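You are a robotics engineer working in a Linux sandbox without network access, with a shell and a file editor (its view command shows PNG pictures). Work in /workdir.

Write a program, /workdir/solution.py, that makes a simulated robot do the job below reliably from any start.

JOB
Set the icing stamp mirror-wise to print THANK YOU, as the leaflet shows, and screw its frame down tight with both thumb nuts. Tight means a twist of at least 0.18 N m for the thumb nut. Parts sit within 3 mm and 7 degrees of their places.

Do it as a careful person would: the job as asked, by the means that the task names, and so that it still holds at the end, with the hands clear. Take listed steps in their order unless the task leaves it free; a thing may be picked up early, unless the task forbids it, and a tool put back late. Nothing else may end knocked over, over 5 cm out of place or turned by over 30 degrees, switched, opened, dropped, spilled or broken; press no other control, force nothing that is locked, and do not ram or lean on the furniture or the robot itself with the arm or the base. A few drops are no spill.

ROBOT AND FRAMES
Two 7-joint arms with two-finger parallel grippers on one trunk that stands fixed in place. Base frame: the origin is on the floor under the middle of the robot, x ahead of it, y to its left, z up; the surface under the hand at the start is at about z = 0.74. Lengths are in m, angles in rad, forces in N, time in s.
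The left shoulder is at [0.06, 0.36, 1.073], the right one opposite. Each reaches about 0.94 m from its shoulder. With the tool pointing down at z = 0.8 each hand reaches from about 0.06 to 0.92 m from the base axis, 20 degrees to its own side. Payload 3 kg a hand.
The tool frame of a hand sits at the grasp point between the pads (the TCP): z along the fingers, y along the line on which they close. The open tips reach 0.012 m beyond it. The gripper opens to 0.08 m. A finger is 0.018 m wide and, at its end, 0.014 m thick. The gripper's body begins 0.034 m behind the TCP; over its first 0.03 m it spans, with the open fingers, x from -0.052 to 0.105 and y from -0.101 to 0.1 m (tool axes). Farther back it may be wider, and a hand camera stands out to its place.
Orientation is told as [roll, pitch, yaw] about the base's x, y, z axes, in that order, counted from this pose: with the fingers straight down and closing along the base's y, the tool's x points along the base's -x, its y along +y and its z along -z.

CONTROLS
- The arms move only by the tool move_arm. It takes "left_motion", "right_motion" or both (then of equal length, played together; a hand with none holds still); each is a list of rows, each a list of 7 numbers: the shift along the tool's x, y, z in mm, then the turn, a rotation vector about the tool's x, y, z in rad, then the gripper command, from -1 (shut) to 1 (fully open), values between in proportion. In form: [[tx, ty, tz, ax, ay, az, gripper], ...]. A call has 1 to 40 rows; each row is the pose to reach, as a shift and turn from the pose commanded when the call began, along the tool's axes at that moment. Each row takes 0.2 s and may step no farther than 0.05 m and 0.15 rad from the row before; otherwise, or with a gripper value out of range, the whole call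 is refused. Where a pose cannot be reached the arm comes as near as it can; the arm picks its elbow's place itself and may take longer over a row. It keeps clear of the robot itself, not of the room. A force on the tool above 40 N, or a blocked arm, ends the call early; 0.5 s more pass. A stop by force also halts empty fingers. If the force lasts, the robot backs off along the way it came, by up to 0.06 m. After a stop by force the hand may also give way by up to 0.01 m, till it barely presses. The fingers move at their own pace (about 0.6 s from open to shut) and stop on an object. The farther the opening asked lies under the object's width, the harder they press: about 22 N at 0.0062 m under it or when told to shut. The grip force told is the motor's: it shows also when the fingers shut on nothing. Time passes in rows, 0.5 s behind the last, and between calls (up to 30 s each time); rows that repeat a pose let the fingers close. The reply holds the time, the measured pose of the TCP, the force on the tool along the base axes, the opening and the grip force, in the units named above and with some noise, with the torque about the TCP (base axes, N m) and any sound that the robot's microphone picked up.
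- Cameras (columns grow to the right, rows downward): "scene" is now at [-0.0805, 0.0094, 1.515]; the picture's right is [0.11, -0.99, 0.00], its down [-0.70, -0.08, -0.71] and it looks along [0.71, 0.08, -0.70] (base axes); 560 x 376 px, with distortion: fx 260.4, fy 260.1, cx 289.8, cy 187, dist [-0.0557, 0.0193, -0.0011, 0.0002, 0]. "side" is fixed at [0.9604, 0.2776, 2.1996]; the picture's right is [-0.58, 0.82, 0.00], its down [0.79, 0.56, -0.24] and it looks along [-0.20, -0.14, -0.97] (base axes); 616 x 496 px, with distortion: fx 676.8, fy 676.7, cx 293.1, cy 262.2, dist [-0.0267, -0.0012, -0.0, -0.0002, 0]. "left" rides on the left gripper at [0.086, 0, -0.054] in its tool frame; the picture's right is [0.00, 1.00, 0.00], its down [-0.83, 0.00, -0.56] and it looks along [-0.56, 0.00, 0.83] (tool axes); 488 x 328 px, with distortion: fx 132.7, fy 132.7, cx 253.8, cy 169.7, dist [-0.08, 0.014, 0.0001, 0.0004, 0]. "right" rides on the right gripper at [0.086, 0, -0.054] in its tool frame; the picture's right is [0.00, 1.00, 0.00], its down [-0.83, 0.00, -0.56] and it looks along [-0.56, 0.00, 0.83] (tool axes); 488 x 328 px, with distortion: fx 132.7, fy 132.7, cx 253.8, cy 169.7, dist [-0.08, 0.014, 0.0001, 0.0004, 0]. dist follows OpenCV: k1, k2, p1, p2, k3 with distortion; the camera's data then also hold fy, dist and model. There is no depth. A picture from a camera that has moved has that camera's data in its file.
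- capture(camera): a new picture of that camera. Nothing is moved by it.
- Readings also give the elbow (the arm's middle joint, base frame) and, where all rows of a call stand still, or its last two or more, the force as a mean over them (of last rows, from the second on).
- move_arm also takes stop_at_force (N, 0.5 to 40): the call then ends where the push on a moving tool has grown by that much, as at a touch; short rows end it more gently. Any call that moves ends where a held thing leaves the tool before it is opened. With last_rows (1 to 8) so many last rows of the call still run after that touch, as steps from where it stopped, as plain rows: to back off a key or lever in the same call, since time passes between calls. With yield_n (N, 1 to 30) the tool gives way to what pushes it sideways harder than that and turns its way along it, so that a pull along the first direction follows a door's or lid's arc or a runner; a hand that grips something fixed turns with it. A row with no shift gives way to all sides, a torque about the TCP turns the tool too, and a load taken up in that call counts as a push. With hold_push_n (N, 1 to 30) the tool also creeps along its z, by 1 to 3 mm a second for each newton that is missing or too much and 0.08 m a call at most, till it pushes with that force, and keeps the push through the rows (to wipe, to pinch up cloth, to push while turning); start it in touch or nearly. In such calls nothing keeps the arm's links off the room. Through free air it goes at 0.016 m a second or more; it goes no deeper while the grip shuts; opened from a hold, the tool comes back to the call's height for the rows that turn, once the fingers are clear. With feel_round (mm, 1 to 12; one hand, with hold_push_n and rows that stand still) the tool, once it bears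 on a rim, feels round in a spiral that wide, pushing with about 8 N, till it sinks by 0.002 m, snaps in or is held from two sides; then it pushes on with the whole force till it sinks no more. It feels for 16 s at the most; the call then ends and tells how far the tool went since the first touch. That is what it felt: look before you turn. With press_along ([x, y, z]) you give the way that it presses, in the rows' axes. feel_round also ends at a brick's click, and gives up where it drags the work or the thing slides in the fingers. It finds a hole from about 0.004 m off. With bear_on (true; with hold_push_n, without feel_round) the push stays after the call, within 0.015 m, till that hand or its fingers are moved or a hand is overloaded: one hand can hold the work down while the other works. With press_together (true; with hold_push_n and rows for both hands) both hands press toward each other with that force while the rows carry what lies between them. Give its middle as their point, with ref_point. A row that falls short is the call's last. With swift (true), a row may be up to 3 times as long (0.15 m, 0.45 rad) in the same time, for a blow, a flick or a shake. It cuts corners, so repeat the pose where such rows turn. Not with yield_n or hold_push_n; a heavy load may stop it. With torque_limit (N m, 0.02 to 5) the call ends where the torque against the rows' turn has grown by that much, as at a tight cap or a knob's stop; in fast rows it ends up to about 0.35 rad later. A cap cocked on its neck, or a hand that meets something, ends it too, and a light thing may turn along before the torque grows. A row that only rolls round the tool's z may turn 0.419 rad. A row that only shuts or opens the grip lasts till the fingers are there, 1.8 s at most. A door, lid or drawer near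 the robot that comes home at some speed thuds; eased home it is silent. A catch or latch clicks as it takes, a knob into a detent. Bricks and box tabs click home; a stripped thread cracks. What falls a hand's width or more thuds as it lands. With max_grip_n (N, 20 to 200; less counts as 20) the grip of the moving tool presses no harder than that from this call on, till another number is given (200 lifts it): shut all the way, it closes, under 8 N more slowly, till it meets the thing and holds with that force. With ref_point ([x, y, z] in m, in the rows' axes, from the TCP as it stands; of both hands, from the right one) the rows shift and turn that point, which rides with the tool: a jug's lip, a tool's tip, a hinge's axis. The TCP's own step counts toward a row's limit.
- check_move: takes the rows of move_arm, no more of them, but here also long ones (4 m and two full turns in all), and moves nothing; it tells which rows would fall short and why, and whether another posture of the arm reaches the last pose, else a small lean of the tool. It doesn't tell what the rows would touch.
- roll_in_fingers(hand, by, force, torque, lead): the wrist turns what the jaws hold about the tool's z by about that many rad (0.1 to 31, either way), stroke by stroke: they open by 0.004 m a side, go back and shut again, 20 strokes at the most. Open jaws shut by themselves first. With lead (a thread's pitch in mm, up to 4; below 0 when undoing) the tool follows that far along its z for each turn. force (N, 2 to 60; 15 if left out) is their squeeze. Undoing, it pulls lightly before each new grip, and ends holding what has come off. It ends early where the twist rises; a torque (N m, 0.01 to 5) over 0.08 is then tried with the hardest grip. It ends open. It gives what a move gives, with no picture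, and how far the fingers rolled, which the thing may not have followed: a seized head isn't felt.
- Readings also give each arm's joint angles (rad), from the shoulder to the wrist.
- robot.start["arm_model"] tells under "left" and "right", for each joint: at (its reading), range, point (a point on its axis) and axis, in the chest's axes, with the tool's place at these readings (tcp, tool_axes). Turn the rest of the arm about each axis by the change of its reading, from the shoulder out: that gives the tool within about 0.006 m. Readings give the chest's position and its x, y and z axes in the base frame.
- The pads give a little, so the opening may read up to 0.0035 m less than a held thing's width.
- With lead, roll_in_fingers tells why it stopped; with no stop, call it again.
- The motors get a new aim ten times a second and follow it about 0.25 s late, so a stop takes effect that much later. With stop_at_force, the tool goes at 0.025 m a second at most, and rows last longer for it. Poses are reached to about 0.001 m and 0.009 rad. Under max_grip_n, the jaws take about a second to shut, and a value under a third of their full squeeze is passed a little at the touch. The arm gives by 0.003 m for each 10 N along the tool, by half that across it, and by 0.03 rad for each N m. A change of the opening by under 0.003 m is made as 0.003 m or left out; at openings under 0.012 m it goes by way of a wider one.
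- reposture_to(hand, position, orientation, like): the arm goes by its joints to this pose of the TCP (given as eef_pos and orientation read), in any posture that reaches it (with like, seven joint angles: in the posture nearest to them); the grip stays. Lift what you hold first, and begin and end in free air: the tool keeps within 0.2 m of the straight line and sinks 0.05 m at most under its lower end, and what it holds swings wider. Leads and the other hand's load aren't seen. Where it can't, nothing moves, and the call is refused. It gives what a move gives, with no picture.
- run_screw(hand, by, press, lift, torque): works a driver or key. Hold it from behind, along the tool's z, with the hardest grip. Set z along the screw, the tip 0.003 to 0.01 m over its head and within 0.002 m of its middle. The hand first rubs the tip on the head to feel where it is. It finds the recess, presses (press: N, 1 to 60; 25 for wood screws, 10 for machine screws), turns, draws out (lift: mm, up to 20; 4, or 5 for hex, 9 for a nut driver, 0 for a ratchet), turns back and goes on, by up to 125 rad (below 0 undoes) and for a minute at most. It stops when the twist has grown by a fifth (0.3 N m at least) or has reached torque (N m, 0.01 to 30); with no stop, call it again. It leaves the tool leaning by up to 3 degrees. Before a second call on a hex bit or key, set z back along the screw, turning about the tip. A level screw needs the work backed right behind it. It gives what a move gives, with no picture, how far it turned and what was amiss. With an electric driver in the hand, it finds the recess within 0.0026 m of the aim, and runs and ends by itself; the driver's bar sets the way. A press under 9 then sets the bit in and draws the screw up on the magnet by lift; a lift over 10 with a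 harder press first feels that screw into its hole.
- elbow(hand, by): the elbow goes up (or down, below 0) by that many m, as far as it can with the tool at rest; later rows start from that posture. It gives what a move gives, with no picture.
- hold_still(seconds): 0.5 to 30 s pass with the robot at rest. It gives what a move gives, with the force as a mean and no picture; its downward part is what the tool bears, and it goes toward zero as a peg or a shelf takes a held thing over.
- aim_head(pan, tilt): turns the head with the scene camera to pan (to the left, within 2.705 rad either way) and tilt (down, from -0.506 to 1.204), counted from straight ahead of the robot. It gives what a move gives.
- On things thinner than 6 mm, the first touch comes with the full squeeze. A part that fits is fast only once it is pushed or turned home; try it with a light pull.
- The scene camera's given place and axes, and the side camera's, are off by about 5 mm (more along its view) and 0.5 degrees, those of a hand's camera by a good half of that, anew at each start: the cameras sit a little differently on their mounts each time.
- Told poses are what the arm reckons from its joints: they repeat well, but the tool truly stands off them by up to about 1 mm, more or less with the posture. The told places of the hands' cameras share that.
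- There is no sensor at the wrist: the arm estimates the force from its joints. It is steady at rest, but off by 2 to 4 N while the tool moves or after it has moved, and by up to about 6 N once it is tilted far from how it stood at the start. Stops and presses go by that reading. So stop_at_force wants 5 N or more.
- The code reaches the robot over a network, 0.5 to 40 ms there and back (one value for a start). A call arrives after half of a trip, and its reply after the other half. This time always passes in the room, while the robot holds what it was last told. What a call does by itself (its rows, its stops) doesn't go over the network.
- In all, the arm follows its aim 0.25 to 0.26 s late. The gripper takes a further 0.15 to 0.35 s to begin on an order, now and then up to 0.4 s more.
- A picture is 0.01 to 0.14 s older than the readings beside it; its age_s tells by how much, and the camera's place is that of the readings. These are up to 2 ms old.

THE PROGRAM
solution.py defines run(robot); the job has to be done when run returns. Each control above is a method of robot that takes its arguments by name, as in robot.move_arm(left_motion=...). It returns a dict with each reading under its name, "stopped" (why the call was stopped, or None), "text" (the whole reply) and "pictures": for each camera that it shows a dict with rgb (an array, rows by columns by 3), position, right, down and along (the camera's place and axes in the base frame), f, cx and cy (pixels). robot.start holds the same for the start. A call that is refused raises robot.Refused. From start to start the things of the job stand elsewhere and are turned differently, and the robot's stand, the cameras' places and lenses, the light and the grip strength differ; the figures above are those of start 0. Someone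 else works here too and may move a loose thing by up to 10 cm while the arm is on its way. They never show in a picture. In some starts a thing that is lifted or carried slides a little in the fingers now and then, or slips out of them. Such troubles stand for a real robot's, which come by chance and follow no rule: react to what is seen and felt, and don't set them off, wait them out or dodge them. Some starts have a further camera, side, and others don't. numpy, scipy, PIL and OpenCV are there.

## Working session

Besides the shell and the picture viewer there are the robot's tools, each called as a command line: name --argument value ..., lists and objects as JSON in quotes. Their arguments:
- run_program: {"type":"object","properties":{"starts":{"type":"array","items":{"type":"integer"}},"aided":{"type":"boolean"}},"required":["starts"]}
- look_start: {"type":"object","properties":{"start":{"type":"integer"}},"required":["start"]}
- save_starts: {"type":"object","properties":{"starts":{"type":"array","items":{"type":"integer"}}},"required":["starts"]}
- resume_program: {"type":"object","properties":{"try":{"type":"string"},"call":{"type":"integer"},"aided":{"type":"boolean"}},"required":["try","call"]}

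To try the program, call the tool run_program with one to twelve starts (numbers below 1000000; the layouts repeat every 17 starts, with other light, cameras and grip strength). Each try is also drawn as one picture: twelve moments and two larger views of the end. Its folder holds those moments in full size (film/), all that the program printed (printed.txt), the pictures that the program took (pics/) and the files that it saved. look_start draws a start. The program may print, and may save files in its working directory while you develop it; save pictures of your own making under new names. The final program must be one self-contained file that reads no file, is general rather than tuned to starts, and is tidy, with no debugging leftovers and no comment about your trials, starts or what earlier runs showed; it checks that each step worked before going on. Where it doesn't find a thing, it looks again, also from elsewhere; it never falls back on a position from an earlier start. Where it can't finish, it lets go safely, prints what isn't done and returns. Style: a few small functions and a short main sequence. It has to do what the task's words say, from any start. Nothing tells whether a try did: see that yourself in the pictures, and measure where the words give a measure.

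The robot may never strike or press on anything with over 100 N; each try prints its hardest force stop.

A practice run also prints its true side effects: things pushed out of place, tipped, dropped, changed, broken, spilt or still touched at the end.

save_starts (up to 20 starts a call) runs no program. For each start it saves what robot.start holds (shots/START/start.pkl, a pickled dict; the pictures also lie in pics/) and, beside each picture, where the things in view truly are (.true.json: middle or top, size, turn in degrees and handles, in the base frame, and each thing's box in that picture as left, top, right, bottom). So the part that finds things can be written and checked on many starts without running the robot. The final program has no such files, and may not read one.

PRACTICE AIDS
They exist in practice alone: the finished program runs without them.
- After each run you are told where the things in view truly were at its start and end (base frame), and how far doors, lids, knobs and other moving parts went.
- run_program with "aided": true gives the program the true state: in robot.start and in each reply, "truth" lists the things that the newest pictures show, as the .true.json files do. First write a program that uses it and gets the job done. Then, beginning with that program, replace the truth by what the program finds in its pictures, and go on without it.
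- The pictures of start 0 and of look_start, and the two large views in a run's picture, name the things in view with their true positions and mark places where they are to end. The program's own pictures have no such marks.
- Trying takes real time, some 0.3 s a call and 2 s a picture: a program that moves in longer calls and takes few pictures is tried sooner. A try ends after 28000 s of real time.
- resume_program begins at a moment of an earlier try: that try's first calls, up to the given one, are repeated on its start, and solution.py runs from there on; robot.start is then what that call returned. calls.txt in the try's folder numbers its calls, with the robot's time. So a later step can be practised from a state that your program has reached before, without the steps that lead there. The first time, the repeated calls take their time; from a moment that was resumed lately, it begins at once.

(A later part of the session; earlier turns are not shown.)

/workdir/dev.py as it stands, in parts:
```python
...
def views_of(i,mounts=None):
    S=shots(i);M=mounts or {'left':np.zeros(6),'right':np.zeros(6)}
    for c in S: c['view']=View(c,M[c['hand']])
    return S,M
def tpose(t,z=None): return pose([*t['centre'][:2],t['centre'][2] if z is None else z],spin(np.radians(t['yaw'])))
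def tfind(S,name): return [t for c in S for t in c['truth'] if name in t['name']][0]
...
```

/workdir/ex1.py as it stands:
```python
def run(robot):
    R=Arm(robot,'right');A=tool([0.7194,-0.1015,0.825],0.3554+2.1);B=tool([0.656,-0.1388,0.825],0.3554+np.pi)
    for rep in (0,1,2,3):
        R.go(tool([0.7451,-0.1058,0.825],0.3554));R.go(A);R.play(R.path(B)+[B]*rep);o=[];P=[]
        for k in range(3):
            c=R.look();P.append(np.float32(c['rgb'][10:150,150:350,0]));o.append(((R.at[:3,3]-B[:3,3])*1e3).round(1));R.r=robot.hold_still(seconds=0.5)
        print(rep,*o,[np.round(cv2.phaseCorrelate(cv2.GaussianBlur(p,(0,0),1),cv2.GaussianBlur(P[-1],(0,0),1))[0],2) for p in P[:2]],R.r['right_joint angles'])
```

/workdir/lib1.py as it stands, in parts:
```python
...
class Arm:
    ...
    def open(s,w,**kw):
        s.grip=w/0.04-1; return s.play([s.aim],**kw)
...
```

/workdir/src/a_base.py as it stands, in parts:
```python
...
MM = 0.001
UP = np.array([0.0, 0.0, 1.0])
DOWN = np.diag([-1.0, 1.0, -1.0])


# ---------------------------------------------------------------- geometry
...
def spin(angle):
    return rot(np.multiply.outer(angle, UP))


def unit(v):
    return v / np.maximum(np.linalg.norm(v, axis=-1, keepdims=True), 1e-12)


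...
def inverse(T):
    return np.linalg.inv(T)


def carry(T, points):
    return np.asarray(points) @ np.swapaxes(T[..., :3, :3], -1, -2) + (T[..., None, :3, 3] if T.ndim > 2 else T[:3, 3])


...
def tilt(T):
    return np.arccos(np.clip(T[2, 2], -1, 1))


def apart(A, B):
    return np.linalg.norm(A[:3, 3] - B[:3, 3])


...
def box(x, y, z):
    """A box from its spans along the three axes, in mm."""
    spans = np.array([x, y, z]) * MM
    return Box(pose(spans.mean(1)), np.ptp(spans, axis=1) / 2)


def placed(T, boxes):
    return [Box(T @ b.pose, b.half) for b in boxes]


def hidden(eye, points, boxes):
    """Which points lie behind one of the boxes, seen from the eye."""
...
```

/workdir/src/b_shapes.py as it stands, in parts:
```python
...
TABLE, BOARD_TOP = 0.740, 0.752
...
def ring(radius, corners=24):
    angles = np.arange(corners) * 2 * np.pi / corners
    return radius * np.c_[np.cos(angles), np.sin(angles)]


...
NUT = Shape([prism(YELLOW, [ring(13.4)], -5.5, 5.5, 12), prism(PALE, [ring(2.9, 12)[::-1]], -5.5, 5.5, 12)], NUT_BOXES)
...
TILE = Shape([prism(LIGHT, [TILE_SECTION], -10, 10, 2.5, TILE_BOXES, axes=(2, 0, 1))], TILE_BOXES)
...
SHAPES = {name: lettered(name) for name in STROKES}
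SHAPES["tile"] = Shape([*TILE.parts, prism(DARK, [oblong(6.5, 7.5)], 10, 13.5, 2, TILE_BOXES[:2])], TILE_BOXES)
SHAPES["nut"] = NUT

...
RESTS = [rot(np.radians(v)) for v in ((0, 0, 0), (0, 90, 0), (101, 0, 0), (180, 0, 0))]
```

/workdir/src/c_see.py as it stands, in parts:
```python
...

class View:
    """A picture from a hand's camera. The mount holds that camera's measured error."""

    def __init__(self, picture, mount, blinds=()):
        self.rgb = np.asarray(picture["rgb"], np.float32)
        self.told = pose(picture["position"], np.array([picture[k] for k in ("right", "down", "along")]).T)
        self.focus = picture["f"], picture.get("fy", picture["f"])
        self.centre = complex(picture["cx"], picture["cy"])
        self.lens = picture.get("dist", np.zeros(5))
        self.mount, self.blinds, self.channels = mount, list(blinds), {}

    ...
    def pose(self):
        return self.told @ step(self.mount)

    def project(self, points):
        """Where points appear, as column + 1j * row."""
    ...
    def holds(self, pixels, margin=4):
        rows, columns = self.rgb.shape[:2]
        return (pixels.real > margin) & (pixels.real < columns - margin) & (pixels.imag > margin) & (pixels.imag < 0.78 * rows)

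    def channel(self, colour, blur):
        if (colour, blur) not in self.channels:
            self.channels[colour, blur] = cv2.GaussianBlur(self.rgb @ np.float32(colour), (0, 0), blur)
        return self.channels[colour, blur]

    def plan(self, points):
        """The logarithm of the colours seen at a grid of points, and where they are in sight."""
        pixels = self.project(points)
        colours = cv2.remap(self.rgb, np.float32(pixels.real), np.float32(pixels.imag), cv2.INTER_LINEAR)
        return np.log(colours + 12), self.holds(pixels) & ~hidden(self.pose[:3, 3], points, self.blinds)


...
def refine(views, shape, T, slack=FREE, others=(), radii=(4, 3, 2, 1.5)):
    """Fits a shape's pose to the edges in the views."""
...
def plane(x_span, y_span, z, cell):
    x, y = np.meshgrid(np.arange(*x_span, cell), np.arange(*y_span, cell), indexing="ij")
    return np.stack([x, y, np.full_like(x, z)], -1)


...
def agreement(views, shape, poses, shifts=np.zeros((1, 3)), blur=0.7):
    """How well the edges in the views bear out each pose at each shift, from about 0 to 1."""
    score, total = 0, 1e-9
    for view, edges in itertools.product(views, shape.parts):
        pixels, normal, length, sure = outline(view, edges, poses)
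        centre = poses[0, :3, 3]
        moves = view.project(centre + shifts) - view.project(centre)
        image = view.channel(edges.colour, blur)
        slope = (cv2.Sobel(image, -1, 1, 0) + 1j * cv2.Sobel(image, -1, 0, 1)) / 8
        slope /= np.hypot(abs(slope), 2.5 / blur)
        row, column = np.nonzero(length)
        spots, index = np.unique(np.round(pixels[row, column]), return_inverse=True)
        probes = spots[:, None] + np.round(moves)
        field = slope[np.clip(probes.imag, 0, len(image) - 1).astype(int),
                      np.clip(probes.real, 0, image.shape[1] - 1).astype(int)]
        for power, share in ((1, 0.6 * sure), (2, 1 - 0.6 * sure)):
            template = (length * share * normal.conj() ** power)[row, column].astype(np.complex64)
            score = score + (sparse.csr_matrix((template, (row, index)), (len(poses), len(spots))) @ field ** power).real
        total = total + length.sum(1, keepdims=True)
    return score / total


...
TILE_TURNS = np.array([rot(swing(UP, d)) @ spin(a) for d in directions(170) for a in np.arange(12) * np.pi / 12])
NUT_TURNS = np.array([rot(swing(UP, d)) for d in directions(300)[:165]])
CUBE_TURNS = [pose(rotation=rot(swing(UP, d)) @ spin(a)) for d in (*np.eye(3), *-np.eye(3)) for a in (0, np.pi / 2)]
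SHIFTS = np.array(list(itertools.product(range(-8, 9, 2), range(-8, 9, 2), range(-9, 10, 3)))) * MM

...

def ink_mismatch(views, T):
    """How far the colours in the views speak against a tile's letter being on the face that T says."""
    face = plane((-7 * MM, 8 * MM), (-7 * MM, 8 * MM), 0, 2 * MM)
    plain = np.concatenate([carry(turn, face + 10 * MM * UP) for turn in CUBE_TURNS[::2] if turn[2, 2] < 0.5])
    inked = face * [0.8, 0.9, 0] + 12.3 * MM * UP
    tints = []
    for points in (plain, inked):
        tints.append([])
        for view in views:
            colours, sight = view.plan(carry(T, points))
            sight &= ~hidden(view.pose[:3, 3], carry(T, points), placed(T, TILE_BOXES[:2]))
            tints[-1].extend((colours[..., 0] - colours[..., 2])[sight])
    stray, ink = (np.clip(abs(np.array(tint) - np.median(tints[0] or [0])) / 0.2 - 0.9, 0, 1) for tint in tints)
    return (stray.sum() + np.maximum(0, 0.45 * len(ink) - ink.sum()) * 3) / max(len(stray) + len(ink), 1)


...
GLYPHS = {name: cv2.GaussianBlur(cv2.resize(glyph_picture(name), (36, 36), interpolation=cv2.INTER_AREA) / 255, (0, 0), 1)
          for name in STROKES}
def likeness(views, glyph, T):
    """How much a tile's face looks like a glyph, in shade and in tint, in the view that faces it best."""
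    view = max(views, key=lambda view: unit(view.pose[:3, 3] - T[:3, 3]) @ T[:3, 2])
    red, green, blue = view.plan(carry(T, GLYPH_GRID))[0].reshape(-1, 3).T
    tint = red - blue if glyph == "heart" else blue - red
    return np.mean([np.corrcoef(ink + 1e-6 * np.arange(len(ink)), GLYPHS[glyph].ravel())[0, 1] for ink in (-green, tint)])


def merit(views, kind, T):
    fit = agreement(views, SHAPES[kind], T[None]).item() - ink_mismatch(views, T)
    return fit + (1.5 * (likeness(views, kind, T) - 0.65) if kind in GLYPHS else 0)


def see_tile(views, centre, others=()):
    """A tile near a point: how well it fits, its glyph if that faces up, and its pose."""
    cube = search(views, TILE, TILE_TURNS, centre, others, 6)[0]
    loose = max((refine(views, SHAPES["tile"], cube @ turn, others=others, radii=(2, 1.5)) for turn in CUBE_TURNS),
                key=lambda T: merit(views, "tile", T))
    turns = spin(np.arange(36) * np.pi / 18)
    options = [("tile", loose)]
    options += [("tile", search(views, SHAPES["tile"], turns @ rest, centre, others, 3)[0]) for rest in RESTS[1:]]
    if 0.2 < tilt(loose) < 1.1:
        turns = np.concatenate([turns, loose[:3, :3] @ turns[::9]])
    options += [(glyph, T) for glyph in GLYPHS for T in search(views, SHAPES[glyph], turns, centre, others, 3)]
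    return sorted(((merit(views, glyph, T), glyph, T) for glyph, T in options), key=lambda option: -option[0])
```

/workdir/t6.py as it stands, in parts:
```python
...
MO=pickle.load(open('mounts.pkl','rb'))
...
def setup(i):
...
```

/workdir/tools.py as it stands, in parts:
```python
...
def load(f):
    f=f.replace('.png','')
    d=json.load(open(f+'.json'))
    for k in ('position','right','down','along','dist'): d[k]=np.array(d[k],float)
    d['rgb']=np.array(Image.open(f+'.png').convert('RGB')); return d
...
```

View /workdir/v/a.png

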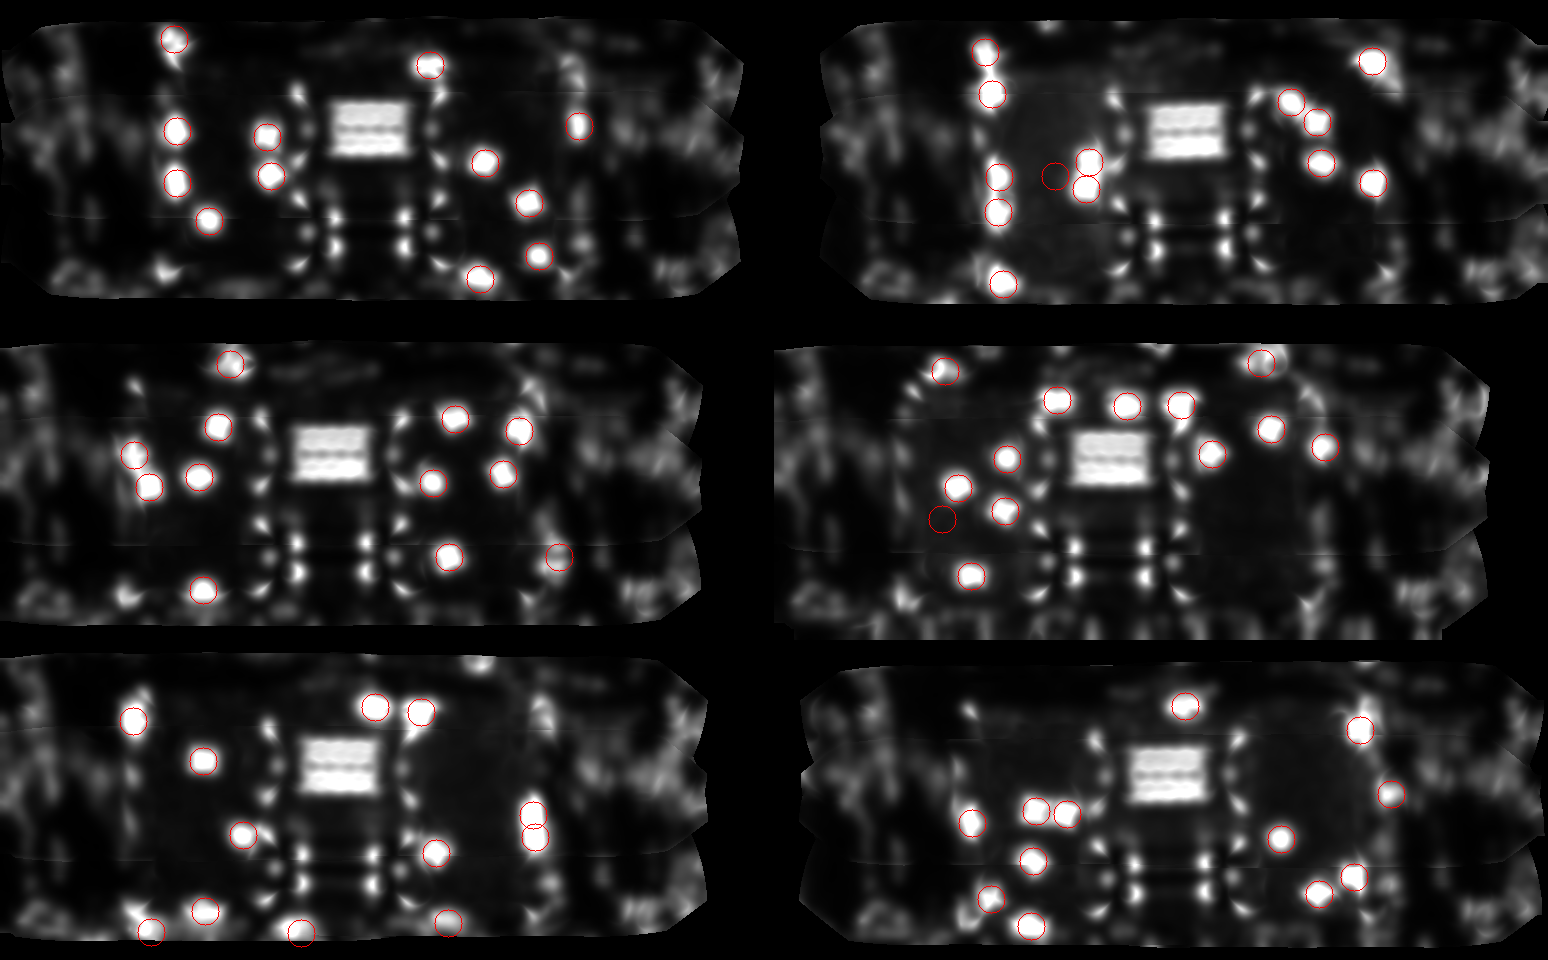

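```bash
cd /workdir; python - <<'E'
s=open('src/c_see.py').read()
a=s.index('SHIFTS = np.array')
b=s.index('def ink_mismatch')
s=s[:a]+'''NEAR = np.array(list(itertools.product(range(-8, 9, 2), range(-8, 9, 2), range(-9, 10, 3)))) * MM
WIDE = np.array(list(itertools.product(range(-21, 22, 3), range(-21, 22, 3), range(-8, 9, 4)))) * MM


def guesses(views, kind, turns, centre, shifts=NEAR):
    """A thing's best place near a point for each of some attitudes, with its score, the best first."""
    scores = agreement(views, SHAPES[kind], pose(centre, turns), shifts, blur=1.6)
    return [(scores[k].max(), kind, pose(centre + shifts[scores[k].argmax()], turns[k]))
            for k in np.argsort(-scores.max(1))[:8]]


def best_fit(views, options, count, others):
    """Fits the most promising of some guesses and gives the best of them as merit, kind and pose."""
    fits = [(kind, refine(views, SHAPES[kind], T, others=others, radii=(3, 2, 1.5)))
            for _, kind, T in sorted(options, key=lambda option: -option[0])[:count]]
    return max(((merit(views, kind, T), kind, T) for kind, T in fits), key=lambda fit: fit[0])


def busy_spots(views):
    """Where the views show edges of several directions close together, as small things have them."""
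    grid = plane((0.46, 0.96), (-0.56, 0.6), BOARD_TOP + 8 * MM, 1.5 * MM)
    total, weights = 0, 1e-9
    for view in views:
        colours, sight = view.plan(grid)
        shade = cv2.GaussianBlur(colours[..., 0], (0, 0), 0.8)
        slope = (cv2.Sobel(shade, -1, 1, 0) + 1j * cv2.Sobel(shade, -1, 0, 1)) / 8
        square = slope ** 2 / (abs(slope) ** 2 + 0.06 ** 2)
        edges, real, imaginary = (cv2.GaussianBlur(part.copy(), (0, 0), 6) for part in (abs(square), square.real, square.imag))
        ray = view.pose[:3, 3] - grid
        weight = cv2.erode(np.uint8(sight), np.ones((21, 21))) * np.maximum(unit(ray)[..., 2] - 0.55, 0) ** 2
        total, weights = total + weight * np.sqrt(abs(edges - np.hypot(real, imaginary))), weights + weight
    busy = total / weights * (weights > 0.03)
    return grid[(busy == ndimage.maximum_filter(busy, 15)) & (busy > 0.52)]


def best_views(views, point, count):
    """The views that show a point from nearest by."""
    def distance(view):
        eye = view.pose[:3, 3]
        clear = view.holds(view.project(point), 25) and not hidden(eye, point + CORNERS * 0.015, view.blinds).any()
        return np.linalg.norm(eye - point) + (not clear)
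    return [view for view in sorted(views, key=distance)[:count] if distance(view) < 1]


'''+s[b:]
a=s.index('def merit')
s=s[:a]+'''def merit(views, kind, T):
    fit = agreement(views, SHAPES[kind], T[None]).item()
    if kind in ("nut", "cube"):
        return fit
    return fit - ink_mismatch(views, T) + (1.5 * (likeness(views, kind, T) - 0.65) if kind in GLYPHS else 0)


def glimpse(views, centre):
    """The likeliest nut or tile some way round a point, roughly."""
    return max((best_fit(views, guesses(views, kind, turns, centre, WIDE), 2, ())
                for kind, turns in (("nut", NUT_TURNS[::3]), ("cube", TILE_TURNS[:1080:3]))), key=lambda fit: fit[0])


def recognise(views, centre, others=()):
    """The nut or tile near a point. A tile whose glyph does not face up is of the kind "tile"."""
    nut = best_fit(views, guesses(views, "nut", NUT_TURNS, centre), 3, others)
    if nut[0] > 0.7:
        return nut
    cube = best_fit(views, guesses(views, "cube", TILE_TURNS, centre), 6, others)[2]
    loose = best_fit(views, [(0, "tile", cube @ turn) for turn in CUBE_TURNS], len(CUBE_TURNS), others)
    turns = spin(np.arange(36) * np.pi / 18)
    lying = [best_fit(views, guesses(views, "tile", turns @ rest, centre), 2, others) for rest in RESTS[1:]]
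    if 0.2 < tilt(loose[2]) < 1.1:
        turns = np.concatenate([turns, loose[2][:3, :3] @ turns[::9]])
    standing = best_fit(views, [guess for glyph in GLYPHS for guess in guesses(views, glyph, turns, centre)[:3]], 12, others)
    return max([nut, loose, standing, *lying], key=lambda fit: fit[0])
'''
open('src/c_see.py','w').write(s)
s=open('src/b_shapes.py').read()
s=s.replace('SHAPES["nut"] = NUT','SHAPES["cube"], SHAPES["nut"] = TILE, NUT')
open('src/b_shapes.py','w').write(s)
s=open('src/a_base.py').read()
s=s.replace('DOWN = np.diag([-1.0, 1.0, -1.0])\n','DOWN = np.diag([-1.0, 1.0, -1.0])\nCORNERS = np.array(list(itertools.product((-1, 1), repeat=3)))\n')
open('src/a_base.py','w').write(s)
E
cat > t7.py <<'E'
from t6 import *
def one(i):
    S,C,tr=setup(i);V=[c['view'] for c in C];t0=time.time()
    Q=busy_spots(V);t1=time.time()
    ex=[placed(tpose(tfind(S,'block'),0.77),[box((-111,111),(-52,52),(-99,99))])[0],placed(tpose(tfind(S,'stamp frame'),0.77),[box((-108,108),(-52,52),(-99,99))])[0]]
    F=[]
    for q in Q:
        if any((abs(carry(inverse(T),q))<h).all() for T,h in ex): continue
        W=best_views(V,q,4)
        if len(W)>1: F.append(glimpse(W,q-0.003*UP))
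    F.sort(key=lambda f:-f[0]);G=[]
    for f in F:
        if all(apart(f[2],g[2])>0.02 for g in G): G.append(f)
    P=np.array([t['centre'] for t in tr]);X=np.array([g[2][:3,3] for g in G]);D=np.linalg.norm(X[:,None,:2]-P[:,:2],axis=-1)
    false=[(round(G[k][0],2),G[k][1],X[k].round(2).tolist()) for k in range(len(G)) if D[k].min()>0.012][:2]
    true=sorted([(round(G[D[:,j].argmin()][0],2),G[D[:,j].argmin()][1],int(D[:,j].min()*1e3),tr[j]['name'][:8],tr[j]['tilt'],int(D[:,j].argmin())) for j in range(len(P))])[:2]
    return len(Q),len(F),round(t1-t0),round(time.time()-t1),true,false,np.sort(D.min(0))[-3:]*1e3
for i,r in enumerate(Pool(2).map(one,range(17))): print(i,*r)
E
export OMP_NUM_THREADS=1 OPENBLAS_NUM_THREADS=1; time python t7.py
```

```text
0 34 17 2 11 [(0.39, 'cube', 2, 'letter t', 0, 11), (0.42, 'nut', 3, 'letter n', 0, 10)] [(0.3, 'nut', [0.54, 0.42, 0.75]), (0.29, 'nut', [0.83, -0.19, 0.75])] [2.93 3.06 3.27]
1 37 20 2 13 [(0.34, 'nut', 22, 'letter n', 0, 12), (0.46, 'cube', 3, 'heart ti', 0, 10)] [(0.43, 'nut', [0.85, -0.36, 0.76]), (0.34, 'nut', [0.88, 0.14, 0.76])] [ 2.93  3.82 22.61]
2 38 21 2 13 [(0.51, 'cube', 0, 'letter a', 36, 11), (0.54, 'cube', 2, 'letter n', 0, 10)] [(0.5, 'cube', [0.8, 0.21, 0.77]), (0.47, 'nut', [0.87, 0.35, 0.76])] [1.31 2.08 2.1 ]
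3 35 18 2 12 [(0.34, 'nut', 0, 'letter a', 0, 13), (0.46, 'nut', 6, 'letter u', 0, 10)] [(0.45, 'nut', [0.8, -0.06, 0.75]), (0.41, 'nut', [0.56, 0.35, 0.76])] [1.06 2.5  6.66]
4 34 15 2 10 [(0.27, 'cube', 2, 'letter a', 90, 13), (0.42, 'cube', 3, 'heart ti', 34, 11)] [(0.43, 'cube', [0.8, -0.1, 0.77]), (0.28, 'nut', [0.56, -0.32, 0.75])] [3.52 4.21 6.36]
5 33 16 2 10 [(0.45, 'nut', 1, 'letter n', 0, 11), (0.48, 'cube', 0, 'letter h', 36, 10)] [(0.34, 'nut', [0.84, 0.33, 0.75]), (0.32, 'nut', [0.81, -0.3, 0.75])] [1.25 1.95 6.3 ]
6 33 14 2 8 [(0.39, 'nut', 3, 'heart ti', 0, 11), (0.45, 'cube', 27, 'letter t', 0, 10)] [(0.45, 'cube', [0.53, 0.28, 0.76]), (0.26, 'cube', [0.52, 0.32, 0.75])] [ 3.13 27.67 51.74]
7 35 17 2 9 [(0.5, 'cube', 1, 'heart ti', 180, 11), (0.52, 'cube', 2, 'letter t', 102, 10)] [(0.33, 'nut', [0.87, -0.17, 0.76]), (0.29, 'nut', [0.56, -0.21, 0.75])] [1.89 1.96 2.45]
8 37 19 2 12 [(0.24, 'cube', 33, 'letter u', 0, 17), (0.31, 'nut', 16, 'letter y', 0, 14)] [(0.42, 'cube', [0.81, 0.16, 0.77]), (0.41, 'cube', [0.53, -0.25, 0.76])] [ 4.73 16.92 33.45]
9 41 23 2 13 [(0.37, 'nut', 16, 'letter u', 0, 14), (0.39, 'cube', 4, 'letter n', 102, 13)] [(0.47, 'nut', [0.56, 0.4, 0.76]), (0.46, 'cube', [0.91, 0.03, 0.77])] [ 4.09 16.41 53.32]
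10 36 19 2 11 [(0.31, 'cube', 29, 'letter u', 0, 16), (0.5, 'cube', 1, 'letter o', 0, 10)] [(0.45, 'nut', [0.68, -0.05, 0.77]), (0.43, 'nut', [0.71, 0.14, 0.76])] [ 1.32  1.65 29.86]
11 37 18 2 11 [(0.29, 'nut', 21, 'letter t', 102, 13), (0.41, 'cube', 4, 'letter y', 90, 10)] [(0.39, 'nut', [0.8, -0.02, 0.76]), (0.32, 'nut', [0.57, -0.22, 0.75])] [ 1.31  4.37 21.99]
12 38 20 2 12 [(0.42, 'cube', 0, 'letter h', 102, 11), (0.45, 'nut', 3, 'letter n', 0, 10)] [(0.41, 'cube', [0.94, 0.11, 0.76]), (0.38, 'nut', [0.8, -0.07, 0.76])] [2.3  3.46 3.83]
13 37 18 2 10 [(0.37, 'nut', 35, 'letter u', 0, 11), (0.49, 'cube', 2, 'letter h', 0, 10)] [(0.37, 'nut', [0.75, -0.2, 0.76]), (0.35, 'cube', [0.93, 0.32, 0.76])] [ 2.08  3.38 35.98]
14 38 22 2 12 [(0.41, 'nut', 12, 'letter u', 36, 13), (0.43, 'nut', 1, 'letter t', 0, 12)] [(0.46, 'nut', [0.97, 0.16, 0.78]), (0.45, 'cube', [0.93, -0.07, 0.75])] [ 2.15  2.49 12.18]
15 38 19 2 11 [(0.3, 'cube', 28, 'letter u', 0, 14), (0.48, 'cube', 1, 'letter n', 0, 10)] [(0.43, 'cube', [0.94, -0.27, 0.75]), (0.33, 'cube', [0.55, 0.32, 0.76])] [ 3.21  6.03 28.94]
16 34 19 2 11 [(0.38, 'cube', 3, 'letter h', 102, 12), (0.43, 'cube', 0, 'letter k', 0, 11)] [(0.44, 'nut', [0.57, 0.26, 0.76]), (0.31, 'cube', [0.55, -0.36, 0.76])] [1.77 2.06 3.37]
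real	1m51.295s
user	3m33.316s
sys	0m3.862s
```

```bash
cd /workdir; python - <<'E'
s=open('src/c_see.py').read()
a=s.index('def glimpse');b=s.index('def recognise')
s=s[:a]+s[b:]
s=s.replace('def recognise(views, centre, others=()):','def recognise(views, centre, shifts, others=()):')
s=s.replace('NUT_TURNS, centre)','NUT_TURNS, centre, shifts)').replace('TILE_TURNS, centre)','TILE_TURNS, centre, shifts)').replace('turns @ rest, centre)','turns @ rest, centre, shifts)').replace('glyph, turns, centre)','glyph, turns, centre, shifts)')
s=s.replace('shifts=NEAR):','shifts):')
s=s.replace('''    def plan(self, points):''','''    def slope(self, colour, blur):
        """Which way a colour grows at each pixel, as a complex number that is about 1 long at an edge."""
        if (colour, blur) not in self.slopes:
            slope = gradient(self.channel(colour, blur))
            self.slopes[colour, blur] = slope / np.hypot(abs(slope), np.float32(2.5 / blur))
        return self.slopes[colour, blur]

    def plan(self, points):''')
s=s.replace('self.mount, self.blinds, self.channels = mount, list(blinds), {}','self.mount, self.blinds, self.channels, self.slopes = mount, list(blinds), {}, {}')
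s=s.replace('''        image = view.channel(edges.colour, blur)
        slope = (cv2.Sobel(image, -1, 1, 0) + 1j * cv2.Sobel(image, -1, 0, 1)) / 8
        slope /= np.hypot(abs(slope), 2.5 / blur)
''','''        slope = view.slope(edges.colour, blur)
''')
s=s.replace('''        field = slope[np.clip(probes.imag, 0, len(image) - 1).astype(int),
                      np.clip(probes.real, 0, image.shape[1] - 1).astype(int)]
''','''        field = slope.take(probes, mode="clip")
''').replace('probes = spots[:, None] + np.round(moves)','probes = flat(spots)[:, None] + flat(moves)')
s=s.replace('''    score, total = 0, 1e-9
    for view, edges in itertools.product(views, shape.parts):
''','''    def flat(pixels):
        return np.int32(np.round(pixels.imag) * slope.shape[1] + np.round(pixels.real))

    score, total = 0, 1e-9
    for view, edges in itertools.product(views, shape.parts):
''')
s=s.replace('''        shade = cv2.GaussianBlur(colours[..., 0], (0, 0), 0.8)
        slope = (cv2.Sobel(shade, -1, 1, 0) + 1j * cv2.Sobel(shade, -1, 0, 1)) / 8
''','''        slope = gradient(cv2.GaussianBlur(colours[..., 0], (0, 0), 0.8))
''')
s=s.replace('class View:','''def gradient(image):
    return (cv2.Sobel(image, -1, 1, 0) + 1j * cv2.Sobel(image, -1, 0, 1)) / 8


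class View:''')
open('src/c_see.py','w').write(s)
E
cat > t8.py <<'E'
from t6 import *
import cProfile,pstats
S,C,tr=setup(4);V=[c['view'] for c in C]
q=np.array([t for t in tr if 'tile' in t['name']][0]['centre']);W=best_views(V,q,4)
cProfile.run('print(recognise(W,q,WIDE)[:2])','p.out')
pstats.Stats('p.out').sort_stats('tottime').print_stats(14)
E
export OMP_NUM_THREADS=1 OPENBLAS_NUM_THREADS=1; python t8.py | cut -c1-150
```

```text
(np.float64(0.6864592986174975), 'T')
Sun Dec 27 18:30:59 2026    p.out

         790258 function calls (788432 primitive calls) in 4.780 seconds

   Ordered by: internal time
   List reduced from 273 to 14 due to restriction <14>

   ncalls  tottime  percall  cumtime  percall filename:lineno(function)
      216    1.674    0.008    1.674    0.008 {built-in method scipy.sparse._sparsetools.csr_matvecs}
       53    0.696    0.013    3.754    0.071 /workdir/src/c_see.py:172(agreement)
    28526    0.493    0.000    0.493    0.000 {method 'reduce' of 'numpy.ufunc' objects}
     6840    0.266    0.000    0.374    0.000 /workdir/src/c_see.py:24(project)
     2616    0.245    0.000    0.672    0.000 /workdir/src/a_base.py:87(hidden)
     1260    0.132    0.000    1.169    0.001 /workdir/src/c_see.py:60(outline)
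      456    0.099    0.000    0.099    0.000 {method 'take' of 'numpy.ndarray' objects}
      468    0.086    0.000    0.684    0.001 /workdir/src/c_see.py:81(find_edges)
      864    0.079    0.000    0.079    0.000 {built-in method scipy.ndimage._nd_image.geometric_transform}
     8562    0.069    0.000    0.085    0.000 /workdir/src/a_base.py:58(carry)
    10441    0.065    0.000    0.065    0.000 /workdir/src/a_base.py:18(rot)
      410    0.063    0.000    0.063    0.000 {method 'argsort' of 'numpy.ndarray' objects}
      396    0.038    0.000    0.081    0.000 /workdir/src/c_see.py:46(slope)
    10566    0.038    0.000    0.085    0.000 /workdir/src/a_base.py:44(pose)
```

```bash
cd /workdir; cat > t7.py <<'E'
from t6 import *
def one(i):
    S,C,tr=setup(i);V=[c['view'] for c in C];t0=time.time()
    Q=busy_spots(V);t1=time.time()
    ex=[placed(tpose(tfind(S,'block'),0.77),[box((-111,111),(-52,52),(-99,99))])[0],placed(tpose(tfind(S,'stamp frame'),0.77),[box((-108,108),(-52,52),(-99,99))])[0]]
    others=placed(tpose(tfind(S,'block'),BLOCK_TOP),BLOCK_BOXES)
    F=[]
    for q in Q:
        if any((abs(carry(inverse(T),q))<h).all() for T,h in ex): continue
        W=best_views(V,q,4)
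        if len(W)>1: F.append(recognise(W,q-0.003*UP,WIDE,others))
    F.sort(key=lambda f:-f[0]);G=[]
    for f in F:
        if all(apart(f[2],g[2])>0.02 for g in G): G.append(f)
    P=np.array([t['centre'] for t in tr]);X=np.array([g[2][:3,3] for g in G]);D=np.linalg.norm(X[:,None,:2]-P[:,:2],axis=-1)
    false=[(round(float(G[k][0]),2),G[k][1],X[k].round(2).tolist()) for k in range(len(G)) if D[k].min()>0.012][:2]
    nm=lambda t: t['name'].split()[-2].upper().replace('HEART','heart').replace('THUMB','nut') if t['tilt']<60 else 'tile'
    A=[(round(float(G[D[:,j].argmin()][0]),2),G[D[:,j].argmin()][1],int(D[:,j].min()*1e3),nm(tr[j]),tr[j]['tilt'],int(D[:,j].argmin())) for j in range(len(P))]
    true=sorted(A)[:2]
    return len(F),round(time.time()-t1),true,false,'WRONG',[a for a in A if (a[1]!=a[3] or a[2]>4) and a not in true]
for i,r in enumerate(Pool(2).imap(one,range(17))): print(i,*r,flush=True)
E
export OMP_NUM_THREADS=1 OPENBLAS_NUM_THREADS=1; nohup python t7.py > t7.out 2>&1 &
sleep 1; python - <<'E'
import pickle
s=pickle.load(open('/workdir/shots/0/start.pkl','rb'))
print(s.keys()); print({k:v for k,v in s['pictures']['left'].items() if k!='rgb'})
E
sed -n 1,60p runs/009_start0/solution.py | tail -5; tail -40 runs/009_start0/solution.py; cat runs/009_start0/log.txt | cut -c1-400 | tail -40;  cat runs/009_start0/printed.txt | cut -c1-600 | tail -40
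```

```text
dict_keys(['stopped', 'text', 't', 'left_eef_pos', 'left_orientation', 'left_contact_force', 'left_moment', 'left_width', 'left_gripper_force', 'left_joint angles', 'left_elbow', 'right_eef_pos', 'right_orientation', 'right_contact_force', 'right_moment', 'right_width', 'right_gripper_force', 'right_joint angles', 'right_elbow', 'chest position', 'chest axes', 'head pan, tilt', 'pictures', 'arm_model'])
{'position': array([0.4433, 0.2141, 1.1559]), 'right': array([-7.e-04,  1.e+00,  5.e-04]), 'down': array([8.268e-01, 3.000e-04, 5.625e-01]), 'along': array([ 0.5625,  0.0009, -0.8268]), 'f': 132.7, 'cx': 253.8, 'cy': 169.7, 'fy': 132.7, 'dist': array([-0.08  ,  0.014 ,  0.0001,  0.0004,  0.    ]), 'model': 'radial', 'age_s': 0.118}
SHOTS=[]
def shot(arm,tag):
    r=arm.robot.capture(camera=arm.name);c=dict(r['pictures'][arm.name]);c.update(tag=tag,tool=arm.at,hand=arm.name,width=arm.r[arm.name+'_width'],truth=r.get('truth'))
    SHOTS.append(c);pickle.dump(SHOTS,open('shots.pkl','wb'));return c
def view(arm,p,yaw,back=0.086,z=0.82,lean=(0,0,0)):
        if np.linalg.norm(E[:3,3])>0.003 and not r['stopped']: log(r['text']); s.aim=s.at
        return r
    def open(s,w,**kw):
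        s.grip=w/0.04-1; return s.play([s.aim],**kw)
    def look(s):
        r=s.robot.capture(camera=s.name); return r['pictures'][s.name]
SHOTS=[]
def shot(arm,tag):
    r=arm.robot.capture(camera=arm.name);c=dict(r['pictures'][arm.name]);c.update(tag=tag,tool=arm.at,hand=arm.name,width=arm.r[arm.name+'_width'],truth=r.get('truth'))
    SHOTS.append(c);pickle.dump(SHOTS,open('shots.pkl','wb'));return c
def view(arm,p,yaw,back=0.086,z=0.82,lean=(0,0,0)):
    T=tool([p[0]+back*np.cos(yaw),p[1]+back*np.sin(yaw),z],yaw,lean)
    s,j,_=arm.posture(T)
    if s<0.004 or not -3.55<j<1.98: return None
    arm.go(T);return T
np.set_printoptions(suppress=True,linewidth=200)
def extra(r): return [l for l in r['text'].split('\n') if not l.startswith(('left','right','chest','head','t:'))]
def truth(arm):
    t=shot(arm,'t')['truth'];return t
def tr(arm,name):
    print([(t['centre'],t['yaw'],t['tilt']) for t in truth(arm) if name in t['name']])
def run(robot):
    L=Arm(robot,'left');R=Arm(robot,'right')
    R.grip=-1
    c=np.array([0.7485,0.076,0]);yaw=np.radians(-89.4)
    p=c+rz(yaw)@[0.095,-0.034,0]
    R.go(tool([0.65,-0.1,0.86],1.57));R.go(tool(p+[0,0,0.83],1.57));R.go(tool(p+[0,0,0.795],1.57))
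    r=R.play([R.aim]*5,hold_push_n=12,bear_on=True);print(R.at[:3,3],r['right_contact_force'],extra(r))
    for k in range(2):
        r=robot.roll_in_fingers(hand='left',by=20,lead=1.0,torque=0.25);print(extra(r),r['t'],r['stopped'],r['left_eef_pos'],r['left_orientation'],r['left_moment'],r['right_contact_force']);tr(L,'nut');tr(L,'block')
        if r['stopped']: break
    L.r=r;L.aim=L.at
    L.go(tool(L.at[:3,3],0));L.open(0)
    y=0
    for k in range(24):
        y-=0.05
        r=L.play([tool(L.aim[:3,3],y)]*3);m=r['left_moment'][2]
        print('%.2f'%y,r['left_orientation'][2],m,extra(r),[t['yaw'] for t in r['truth'] if 'nut' in t['name']][:1] if 'truth' in r else '', end=' | ')
        if k%4==3: tr(L,'nut')
    tr(L,'block')
right go [ 0.65 -0.1   0.86] err mm [0.2 0.3 0.4] mrad [ 0.  2. -4.]  [0.241, 0.572, 0.188, 1.84, -0.154, 0.745, -1.061] [ 0.163 -1.155]
right go [ 0.7155 -0.0194  0.83  ] err mm [-1.2  0.3  0.1] mrad [-2.  4. -1.]  [0.349, 0.897, 0.176, 1.342, -0.176, 0.92, -1.002] [ 0.068 -1.091]
right go [ 0.7155 -0.0194  0.795 ] err mm [0.2 0.8 1.6] mrad [3. 0. 1.]  [0.354, 0.96, 0.171, 1.323, -0.185, 0.871, -0.998] [ 0.065 -1.091]
left go [0.7478 0.17   0.7981] err mm [-0.4  0.3 -0.1] mrad [ 3. -2. -7.]  [0.302, 0.864, -0.04, 1.487, 0.047, 0.791, 0.25] [0.09 0.27]
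[ 0.7168 -0.0193  0.7916] [-2.8, -1.1, 12.3] []
['fingers rolled: 13.648', 'strokes: 7', 'stopped: the twist at the wrist rose to the torque asked for'] 186.9 the twist at the wrist rose to the torque asked for [0.7478, 0.17, 0.7981] [-0.024, -0.005, -2.918] [-0.11, -0.04, 0.1] [-0.3, 1.2, 11.7]
[([0.748, 0.17, 0.785], 121.0, 0), ([0.577, -0.07, 0.757], -97.0, 0)]
[([0.748, 0.076, 0.771], 90.0, 0)]
-0.05 -0.04 0.12 [] [121.0] | -0.10 -0.093 0.03 [] [121.0] | -0.15 -0.15 -0.02 [] [121.0] | -0.20 -0.192 0.05 [] [121.0] | [([0.748, 0.17, 0.785], 121.0, 0), ([0.577, -0.07, 0.757], -97.0, 0)]
-0.25 -0.244 0.15 [] [121.0] | -0.30 -0.288 0.23 [] [121.0] | -0.35 -0.34 0.2 [] [120.0] | -0.40 -0.391 0.2 [] [120.0] | [([0.748, 0.17, 0.785], 120.0, 0), ([0.577, -0.07, 0.757], -97.0, 0)]
-0.45 -0.44 0.2 [] [119.0] | -0.50 -0.492 0.11 [] [119.0] | -0.55 -0.539 0.13 [] [119.0] | -0.60 -0.592 0.12 [] [119.0] | [([0.748, 0.17, 0.785], 119.0, 0), ([0.577, -0.07, 0.757], -97.0, 0)]
-0.65 -0.646 0.08 [] [119.0] | -0.70 -0.695 0.11 [] [119.0] | -0.75 -0.744 0.05 [] [119.0] | -0.80 -0.793 0.13 [] [119.0] | [([0.748, 0.17, 0.785], 119.0, 0), ([0.577, -0.07, 0.757], -97.0, 0)]
-0.85 -0.841 0.23 [] [119.0] | -0.90 -0.888 0.27 [] [118.0] | -0.95 -0.939 0.27 [] [118.0] | -1.00 -0.988 0.24 [] [118.0] | [([0.748, 0.17, 0.785], 118.0, 0), ([0.577, -0.07, 0.757], -97.0, 0)]
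-1.05 -1.035 0.26 [] [118.0] | -1.10 -1.092 0.22 [] [118.0] | -1.15 -1.138 0.17 [] [118.0] | -1.20 -1.19 0.19 [] [118.0] | [([0.748, 0.17, 0.785], 118.0, 0), ([0.577, -0.07, 0.757], -97.0, 0)]
[([0.748, 0.076, 0.771], 90.0, 0)]
```

```bash
cd /workdir; cat t7.out; python - <<'E'
import pickle
s=pickle.load(open('/workdir/shots/0/start.pkl','rb'))
for h in ('left','right'):
    m=s['arm_model'][h]
    print({k:v for k,v in m.items() if k!='joints'})
    for j in m.get('joints',[]): print(j)
E
for i in 0 1 2 3 4 5 6 7 8; do python -c "
import pickle
s=pickle.load(open('/workdir/shots/$i/start.pkl','rb'));print(s['chest position'],s['chest axes'][0],s['left_eef_pos'],s['right_eef_pos'],s['left_elbow'],s['arm_model']['left']['joints'][1]['point'])"; done
```

```text
0 17 53 [(0.45, 'N', 0, 'N', 0, 12), (0.49, 'tile', 1, 'T', 0, 11)] [(0.64, 'nut', [0.54, 0.02, 0.76]), (0.3, 'nut', [0.84, -0.19, 0.76])] WRONG [(0.65, 'nut', 0, 'K', 0, 5), (0.73, 'nut', 2, 'heart', 0, 4), (0.63, 'nut', 1, 'O', 0, 7)]
1 20 69 [(0.58, 'N', 1, 'N', 0, 11), (0.58, 'tile', 1, 'tile', 102, 10)] [(0.39, 'nut', [0.88, -0.33, 0.76]), (0.33, 'nut', [0.53, -0.33, 0.76])] WRONG []
2 21 65 [(0.62, 'U', 0, 'U', 0, 11), (0.63, 'nut', 2, 'Y', 0, 10)] [(0.84, 'nut', [0.73, 0.42, 0.76]), (0.5, 'nut', [0.8, 0.22, 0.76])] WRONG [(0.84, 'nut', 36, 'T', 0, 6), (0.64, 'nut', 1, 'H', 0, 9)]
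{'at': [0.19443, -0.19007, 0.1014, 2.20069, 0.02112, 1.12905, 0.28484], 'range': [[-2.86234, 2.86234], [-1.72788, 1.72788], [-2.86234, 2.86234], [0.10472, 3.03687], [-2.86234, 2.86234], [-0.57596, 3.12414], [-3.64774, 2.07694]], 'point': [[0.06, 0.36, 0.0], [0.06, 0.36, 0.0], [0.0014, 0.3715, 0.3103], [0.0789, 0.3478, 0.3258], [0.4455, 0.2385, 0.2366], [0.4455, 0.2385, 0.2366], [0.53, 0.2138, 0.1297]], 'axis': [[0.0, 0.0, -1.0], [0.1932, 0.9812, 0.0], [0.1853, -0.0365, -0.982], [0.2898, 0.9569, 0.0191], [-0.868, 0.2543, 0.4266], [0.2812, 0.9597, 0.0], [-0.0009, 0.0003, 1.0]], 'slides': [False, False, False, False, False, False, False], 'tcp': [0.5301, 0.2137, 0.0297], 'tool_axes': [[-1.0, 0.0002, -0.0009], [0.0002, 1.0, -0.0003], [0.0009, -0.0003, -1.0]]}
{'at': [0.14155, -0.20246, 0.08779, 2.34852, 0.02094, 0.99449, 0.21642], 'range': [[-2.86234, 2.86234], [-1.72788, 1.72788], [-2.86234, 2.86234], [0.10472, 3.03687], [-2.86234, 2.86234], [-0.57596, 3.12414], [-3.64774, 2.07694]], 'point': [[0.06, -0.36, 0.0], [0.06, -0.36, 0.0], [-0.0029, -0.369, 0.3095], [0.0758, -0.3504, 0.3261], [0.4338, -0.2701, 0.1861], [0.4338, -0.2701, 0.1861], [0.5198, -0.2512, 0.0791]], 'axis': [[0.0, 0.0, 1.0], [-0.1411, 0.99, 0.0], [-0.1991, -0.0284, 0.9796], [-0.2256, 0.9741, -0.0176], [0.8192, 0.1798, -0.5446], [-0.2145, 0.9767, -0.0001], [0.0003, 0.0, -1.0]], 'slides': [False, False, False, False, False, False, False], 'tcp': [0.5198, -0.2512, -0.0209], 'tool_axes': [[-1.0, 0.0002, -0.0003], [0.0002, 1.0, 0.0], [0.0003, 0.0, -1.0]]}Traceback (most recent call last):
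  File "<string>", line 3, in <module>
    s=pickle.load(open('/workdir/shots/0/start.pkl','rb'));print(s['chest position'],s['chest axes'][0],s['left_eef_pos'],s['right_eef_pos'],s['left_elbow'],s['arm_model']['left']['joints'][1]['point'])
                                                                                                                                                             ~~~~~~~~~~~~~~~~~~~~~~^^^^^^^^^^
KeyError: 'joints'
Traceback (most recent call last):
  File "<string>", line 3, in <module>
    s=pickle.load(open('/workdir/shots/1/start.pkl','rb'));print(s['chest position'],s['chest axes'][0],s['left_eef_pos'],s['right_eef_pos'],s['left_elbow'],s['arm_model']['left']['joints'][1]['point'])
                                                                                                                                                             ~~~~~~~~~~~~~~~~~~~~~~^^^^^^^^^^
KeyError: 'joints'
Traceback (most recent call last):
  File "<string>", line 3, in <module>
    s=pickle.load(open('/workdir/shots/2/start.pkl','rb'));print(s['chest position'],s['chest axes'][0],s['left_eef_pos'],s['right_eef_pos'],s['left_elbow'],s['arm_model']['left']['joints'][1]['point'])
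                                                                                                                                                             ~~~~~~~~~~~~~~~~~~~~~~^^^^^^^^^^
KeyError: 'joints'
Traceback (most recent call last):
  File "<string>", line 3, in <module>
    s=pickle.load(open('/workdir/shots/3/start.pkl','rb'));print(s['chest position'],s['chest axes'][0],s['left_eef_pos'],s['right_eef_pos'],s['left_elbow'],s['arm_model']['left']['joints'][1]['point'])
                                                                                                                                                             ~~~~~~~~~~~~~~~~~~~~~~^^^^^^^^^^
KeyError: 'joints'
Traceback (most recent call last):
  File "<string>", line 3, in <module>
    s=pickle.load(open('/workdir/shots/4/start.pkl','rb'));print(s['chest position'],s['chest axes'][0],s['left_eef_pos'],s['right_eef_pos'],s['left_elbow'],s['arm_model']['left']['joints'][1]['point'])
                                                                                                                                                             ~~~~~~~~~~~~~~~~~~~~~~^^^^^^^^^^
KeyError: 'joints'
Traceback (most recent call last):
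  File "<string>", line 3, in <module>
    s=pickle.load(open('/workdir/shots/5/start.pkl','rb'));print(s['chest position'],s['chest axes'][0],s['left_eef_pos'],s['right_eef_pos'],s['left_elbow'],s['arm_model']['left']['joints'][1]['point'])
                                                                                                                                                             ~~~~~~~~~~~~~~~~~~~~~~^^^^^^^^^^
KeyError: 'joints'
Traceback (most recent call last):
  File "<string>", line 3, in <module>
    s=pickle.load(open('/workdir/shots/6/start.pkl','rb'));print(s['chest position'],s['chest axes'][0],s['left_eef_pos'],s['right_eef_pos'],s['left_elbow'],s['arm_model']['left']['joints'][1]['point'])
                                                                                                                                                             ~~~~~~~~~~~~~~~~~~~~~~^^^^^^^^^^
KeyError: 'joints'
Traceback (most recent call last):
  File "<string>", line 3, in <module>
    s=pickle.load(open('/workdir/shots/7/start.pkl','rb'));print(s['chest position'],s['chest axes'][0],s['left_eef_pos'],s['right_eef_pos'],s['left_elbow'],s['arm_model']['left']['joints'][1]['point'])
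                                                                                                                                                             ~~~~~~~~~~~~~~~~~~~~~~^^^^^^^^^^
KeyError: 'joints'
Traceback (most recent call last):
  File "<string>", line 3, in <module>
    s=pickle.load(open('/workdir/shots/8/start.pkl','rb'));print(s['chest position'],s['chest axes'][0],s['left_eef_pos'],s['right_eef_pos'],s['left_elbow'],s['arm_model']['left']['joints'][1]['point'])
                                                                                                                                                             ~~~~~~~~~~~~~~~~~~~~~~^^^^^^^^^^
KeyError: 'joints'
```

```bash
cd /workdir; pkill -f t7.py; python - <<'E'
import pickle
for i in range(17):
    s=pickle.load(open(f'/workdir/shots/{i}/start.pkl','rb'));print(s['chest position'],s['chest axes'][0],s['left_eef_pos'],s['right_eef_pos'],s['left_orientation'],s['left_elbow'],s['arm_model']['left']['point'][1])
E
cat > t8.py <<'E'
from t6 import *
R={}
for i in range(17):
    S,M=views_of(i,MO[i])
    for c in S:
        if isinstance(c['tag'],tuple) or c['tag']=='survey':
            v=c['view']
            for t in c['truth']:
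                p=np.array(t['centre'])
                if 'nut' in t['name'] or 'tile' in t['name']: P=p+np.c_[ring(0.009,12),np.zeros(12)]
                elif 'block' in t['name']: P=carry(tpose(t,0.772),[[0.023*k,0.022*j,0] for k in range(-2,3) for j in (-1,1)])
                else: continue
                if np.linalg.norm(v.pose[:3,3]-p)>0.2: continue
                col,s=v.plan(P[None])
                if s.all(): R.setdefault(t['name'][:5],[]).append(np.median((col[0,:,0]+col[0,:,1])/2-col[0,:,2]))
for k,r in R.items(): print(k,len(r),np.percentile(r,[0,2,10,50,90,98,100]))
E
python t8.py
```

```text
[0.0001, -0.0, 1.0731] [1.0, 0.0, 0.0] [0.5302, 0.2137, 1.1026] [0.5197, -0.2512, 1.0521] [0.0, -0.002, 0.0] [0.0791, 0.3482, 1.3989] [0.06, 0.36, 0.0]
[0.0002, 0.0, 1.0729] [1.0, 0.0, 0.0] [0.6259, 0.158, 1.0721] [0.4475, -0.3606, 1.0884] [0.0, 0.002, 0.0] [0.1862, 0.321, 1.372] [0.06, 0.36, 0.0]
[0.0, 0.0002, 1.0729] [1.0, 0.0, 0.0] [0.6011, 0.2828, 1.0281] [0.6183, -0.2052, 1.0104] [0.0, 0.0, 0.002] [0.1549, 0.347, 1.3853] [0.06, 0.36, 0.0]
[-0.0002, -0.0001, 1.073] [1.0, -0.0004, 0.0] [0.551, 0.2395, 1.0163] [0.5146, -0.239, 0.9996] [0.0, 0.0, 0.0] [0.1211, 0.3431, 1.393] [0.06, 0.36, 0.0]
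[-0.0001, -0.0001, 1.0731] [1.0, 0.0, 0.0] [0.522, 0.0958, 1.0693] [0.5511, -0.3608, 1.0481] [0.0, 0.0, 0.0] [0.119, 0.3238, 1.392] [0.06, 0.36, 0.0]
[0.0002, -0.0001, 1.073] [1.0, 0.0, 0.0] [0.5072, 0.1686, 1.0816] [0.5913, -0.2867, 1.0409] [0.0, 0.0, 0.0] [0.0772, 0.346, 1.3988] [0.06, 0.36, 0.0]
[-0.0002, 0.0002, 1.073] [1.0, -0.0004, 0.0] [0.4987, 0.1487, 1.0815] [0.4516, -0.2854, 1.088] [0.0, 0.0, -0.002] [0.0769, 0.345, 1.399] [0.06, 0.36, 0.0]
[0.0001, -0.0001, 1.0731] [1.0, -0.0004, 0.0] [0.5329, 0.2949, 1.014] [0.5403, -0.2557, 1.0153] [0.0, 0.002, 0.0] [0.098, 0.3531, 1.3969] [0.06, 0.36, 0.0]
[0.0, 0.0, 1.0728] [1.0, 0.0, 0.0] [0.4864, 0.2549, 1.0431] [0.6032, -0.3008, 1.0212] [0.0, 0.0, 0.0] [0.0451, 0.3501, 1.3989] [0.06, 0.36, 0.0]
[-0.0001, 0.0001, 1.073] [1.0, 0.0, 0.0] [0.6012, 0.2821, 1.0515] [0.6504, -0.2426, 1.0135] [0.0, 0.0, 0.0] [0.1469, 0.348, 1.3879] [0.06, 0.36, 0.0]
[0.0, 0.0, 1.0731] [1.0, -0.0004, 0.0] [0.5472, 0.1871, 0.9977] [0.5418, -0.266, 1.0218] [0.0, 0.0, 0.0] [0.137, 0.3329, 1.389] [0.06, 0.36, 0.0]
[0.0002, -0.0, 1.0729] [1.0, 0.0, 0.0] [0.5995, 0.2911, 1.0322] [0.4744, -0.2041, 1.0297] [0.0, 0.0, 0.0] [0.151, 0.349, 1.386] [0.06, 0.36, 0.0]
[-0.0, -0.0, 1.073] [1.0, -0.0004, 0.0] [0.5472, 0.2168, 1.0626] [0.5711, -0.2562, 1.0477] [0.0, 0.0, 0.0] [0.1052, 0.343, 1.396] [0.06, 0.36, 0.0]
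[0.0, 0.0002, 1.073] [1.0, -0.0004, 0.0] [0.498, 0.1943, 1.0777] [0.5563, -0.2199, 1.0147] [0.0, 0.0, -0.002] [0.0611, 0.3491, 1.3989] [0.06, 0.36, 0.0]
[0.0001, -0.0, 1.0731] [1.0, -0.0004, 0.0] [0.5778, 0.2707, 1.0521] [0.5619, -0.2258, 1.0171] [0.0, 0.0, 0.0] [0.1271, 0.3469, 1.392] [0.06, 0.36, 0.0]
[0.0001, 0.0001, 1.073] [1.0, 0.0, 0.0] [0.5478, 0.1418, 1.0146] [0.5141, -0.2427, 1.0105] [0.0, 0.0, 0.0] [0.1428, 0.324, 1.387] [0.06, 0.36, 0.0]
[-0.0001, 0.0001, 1.0731] [1.0, -0.0004, 0.0] [0.6231, 0.1968, 1.0147] [0.4582, -0.255, 1.0778] [0.0, 0.0, 0.0] [0.1911, 0.3271, 1.3711] [0.06, 0.36, 0.0]
lette 868 [-0.12 -0.08 -0.03  0.04  0.11  0.16  0.19]
thumb 230 [0.14 0.82 1.04 1.29 1.46 1.55 1.6 ]
heart 227 [-0.08 -0.03  0.01  0.09  0.16  0.21  0.21]
stamp 63 [0.24 0.33 0.4  0.55 0.64 0.69 0.72]
```

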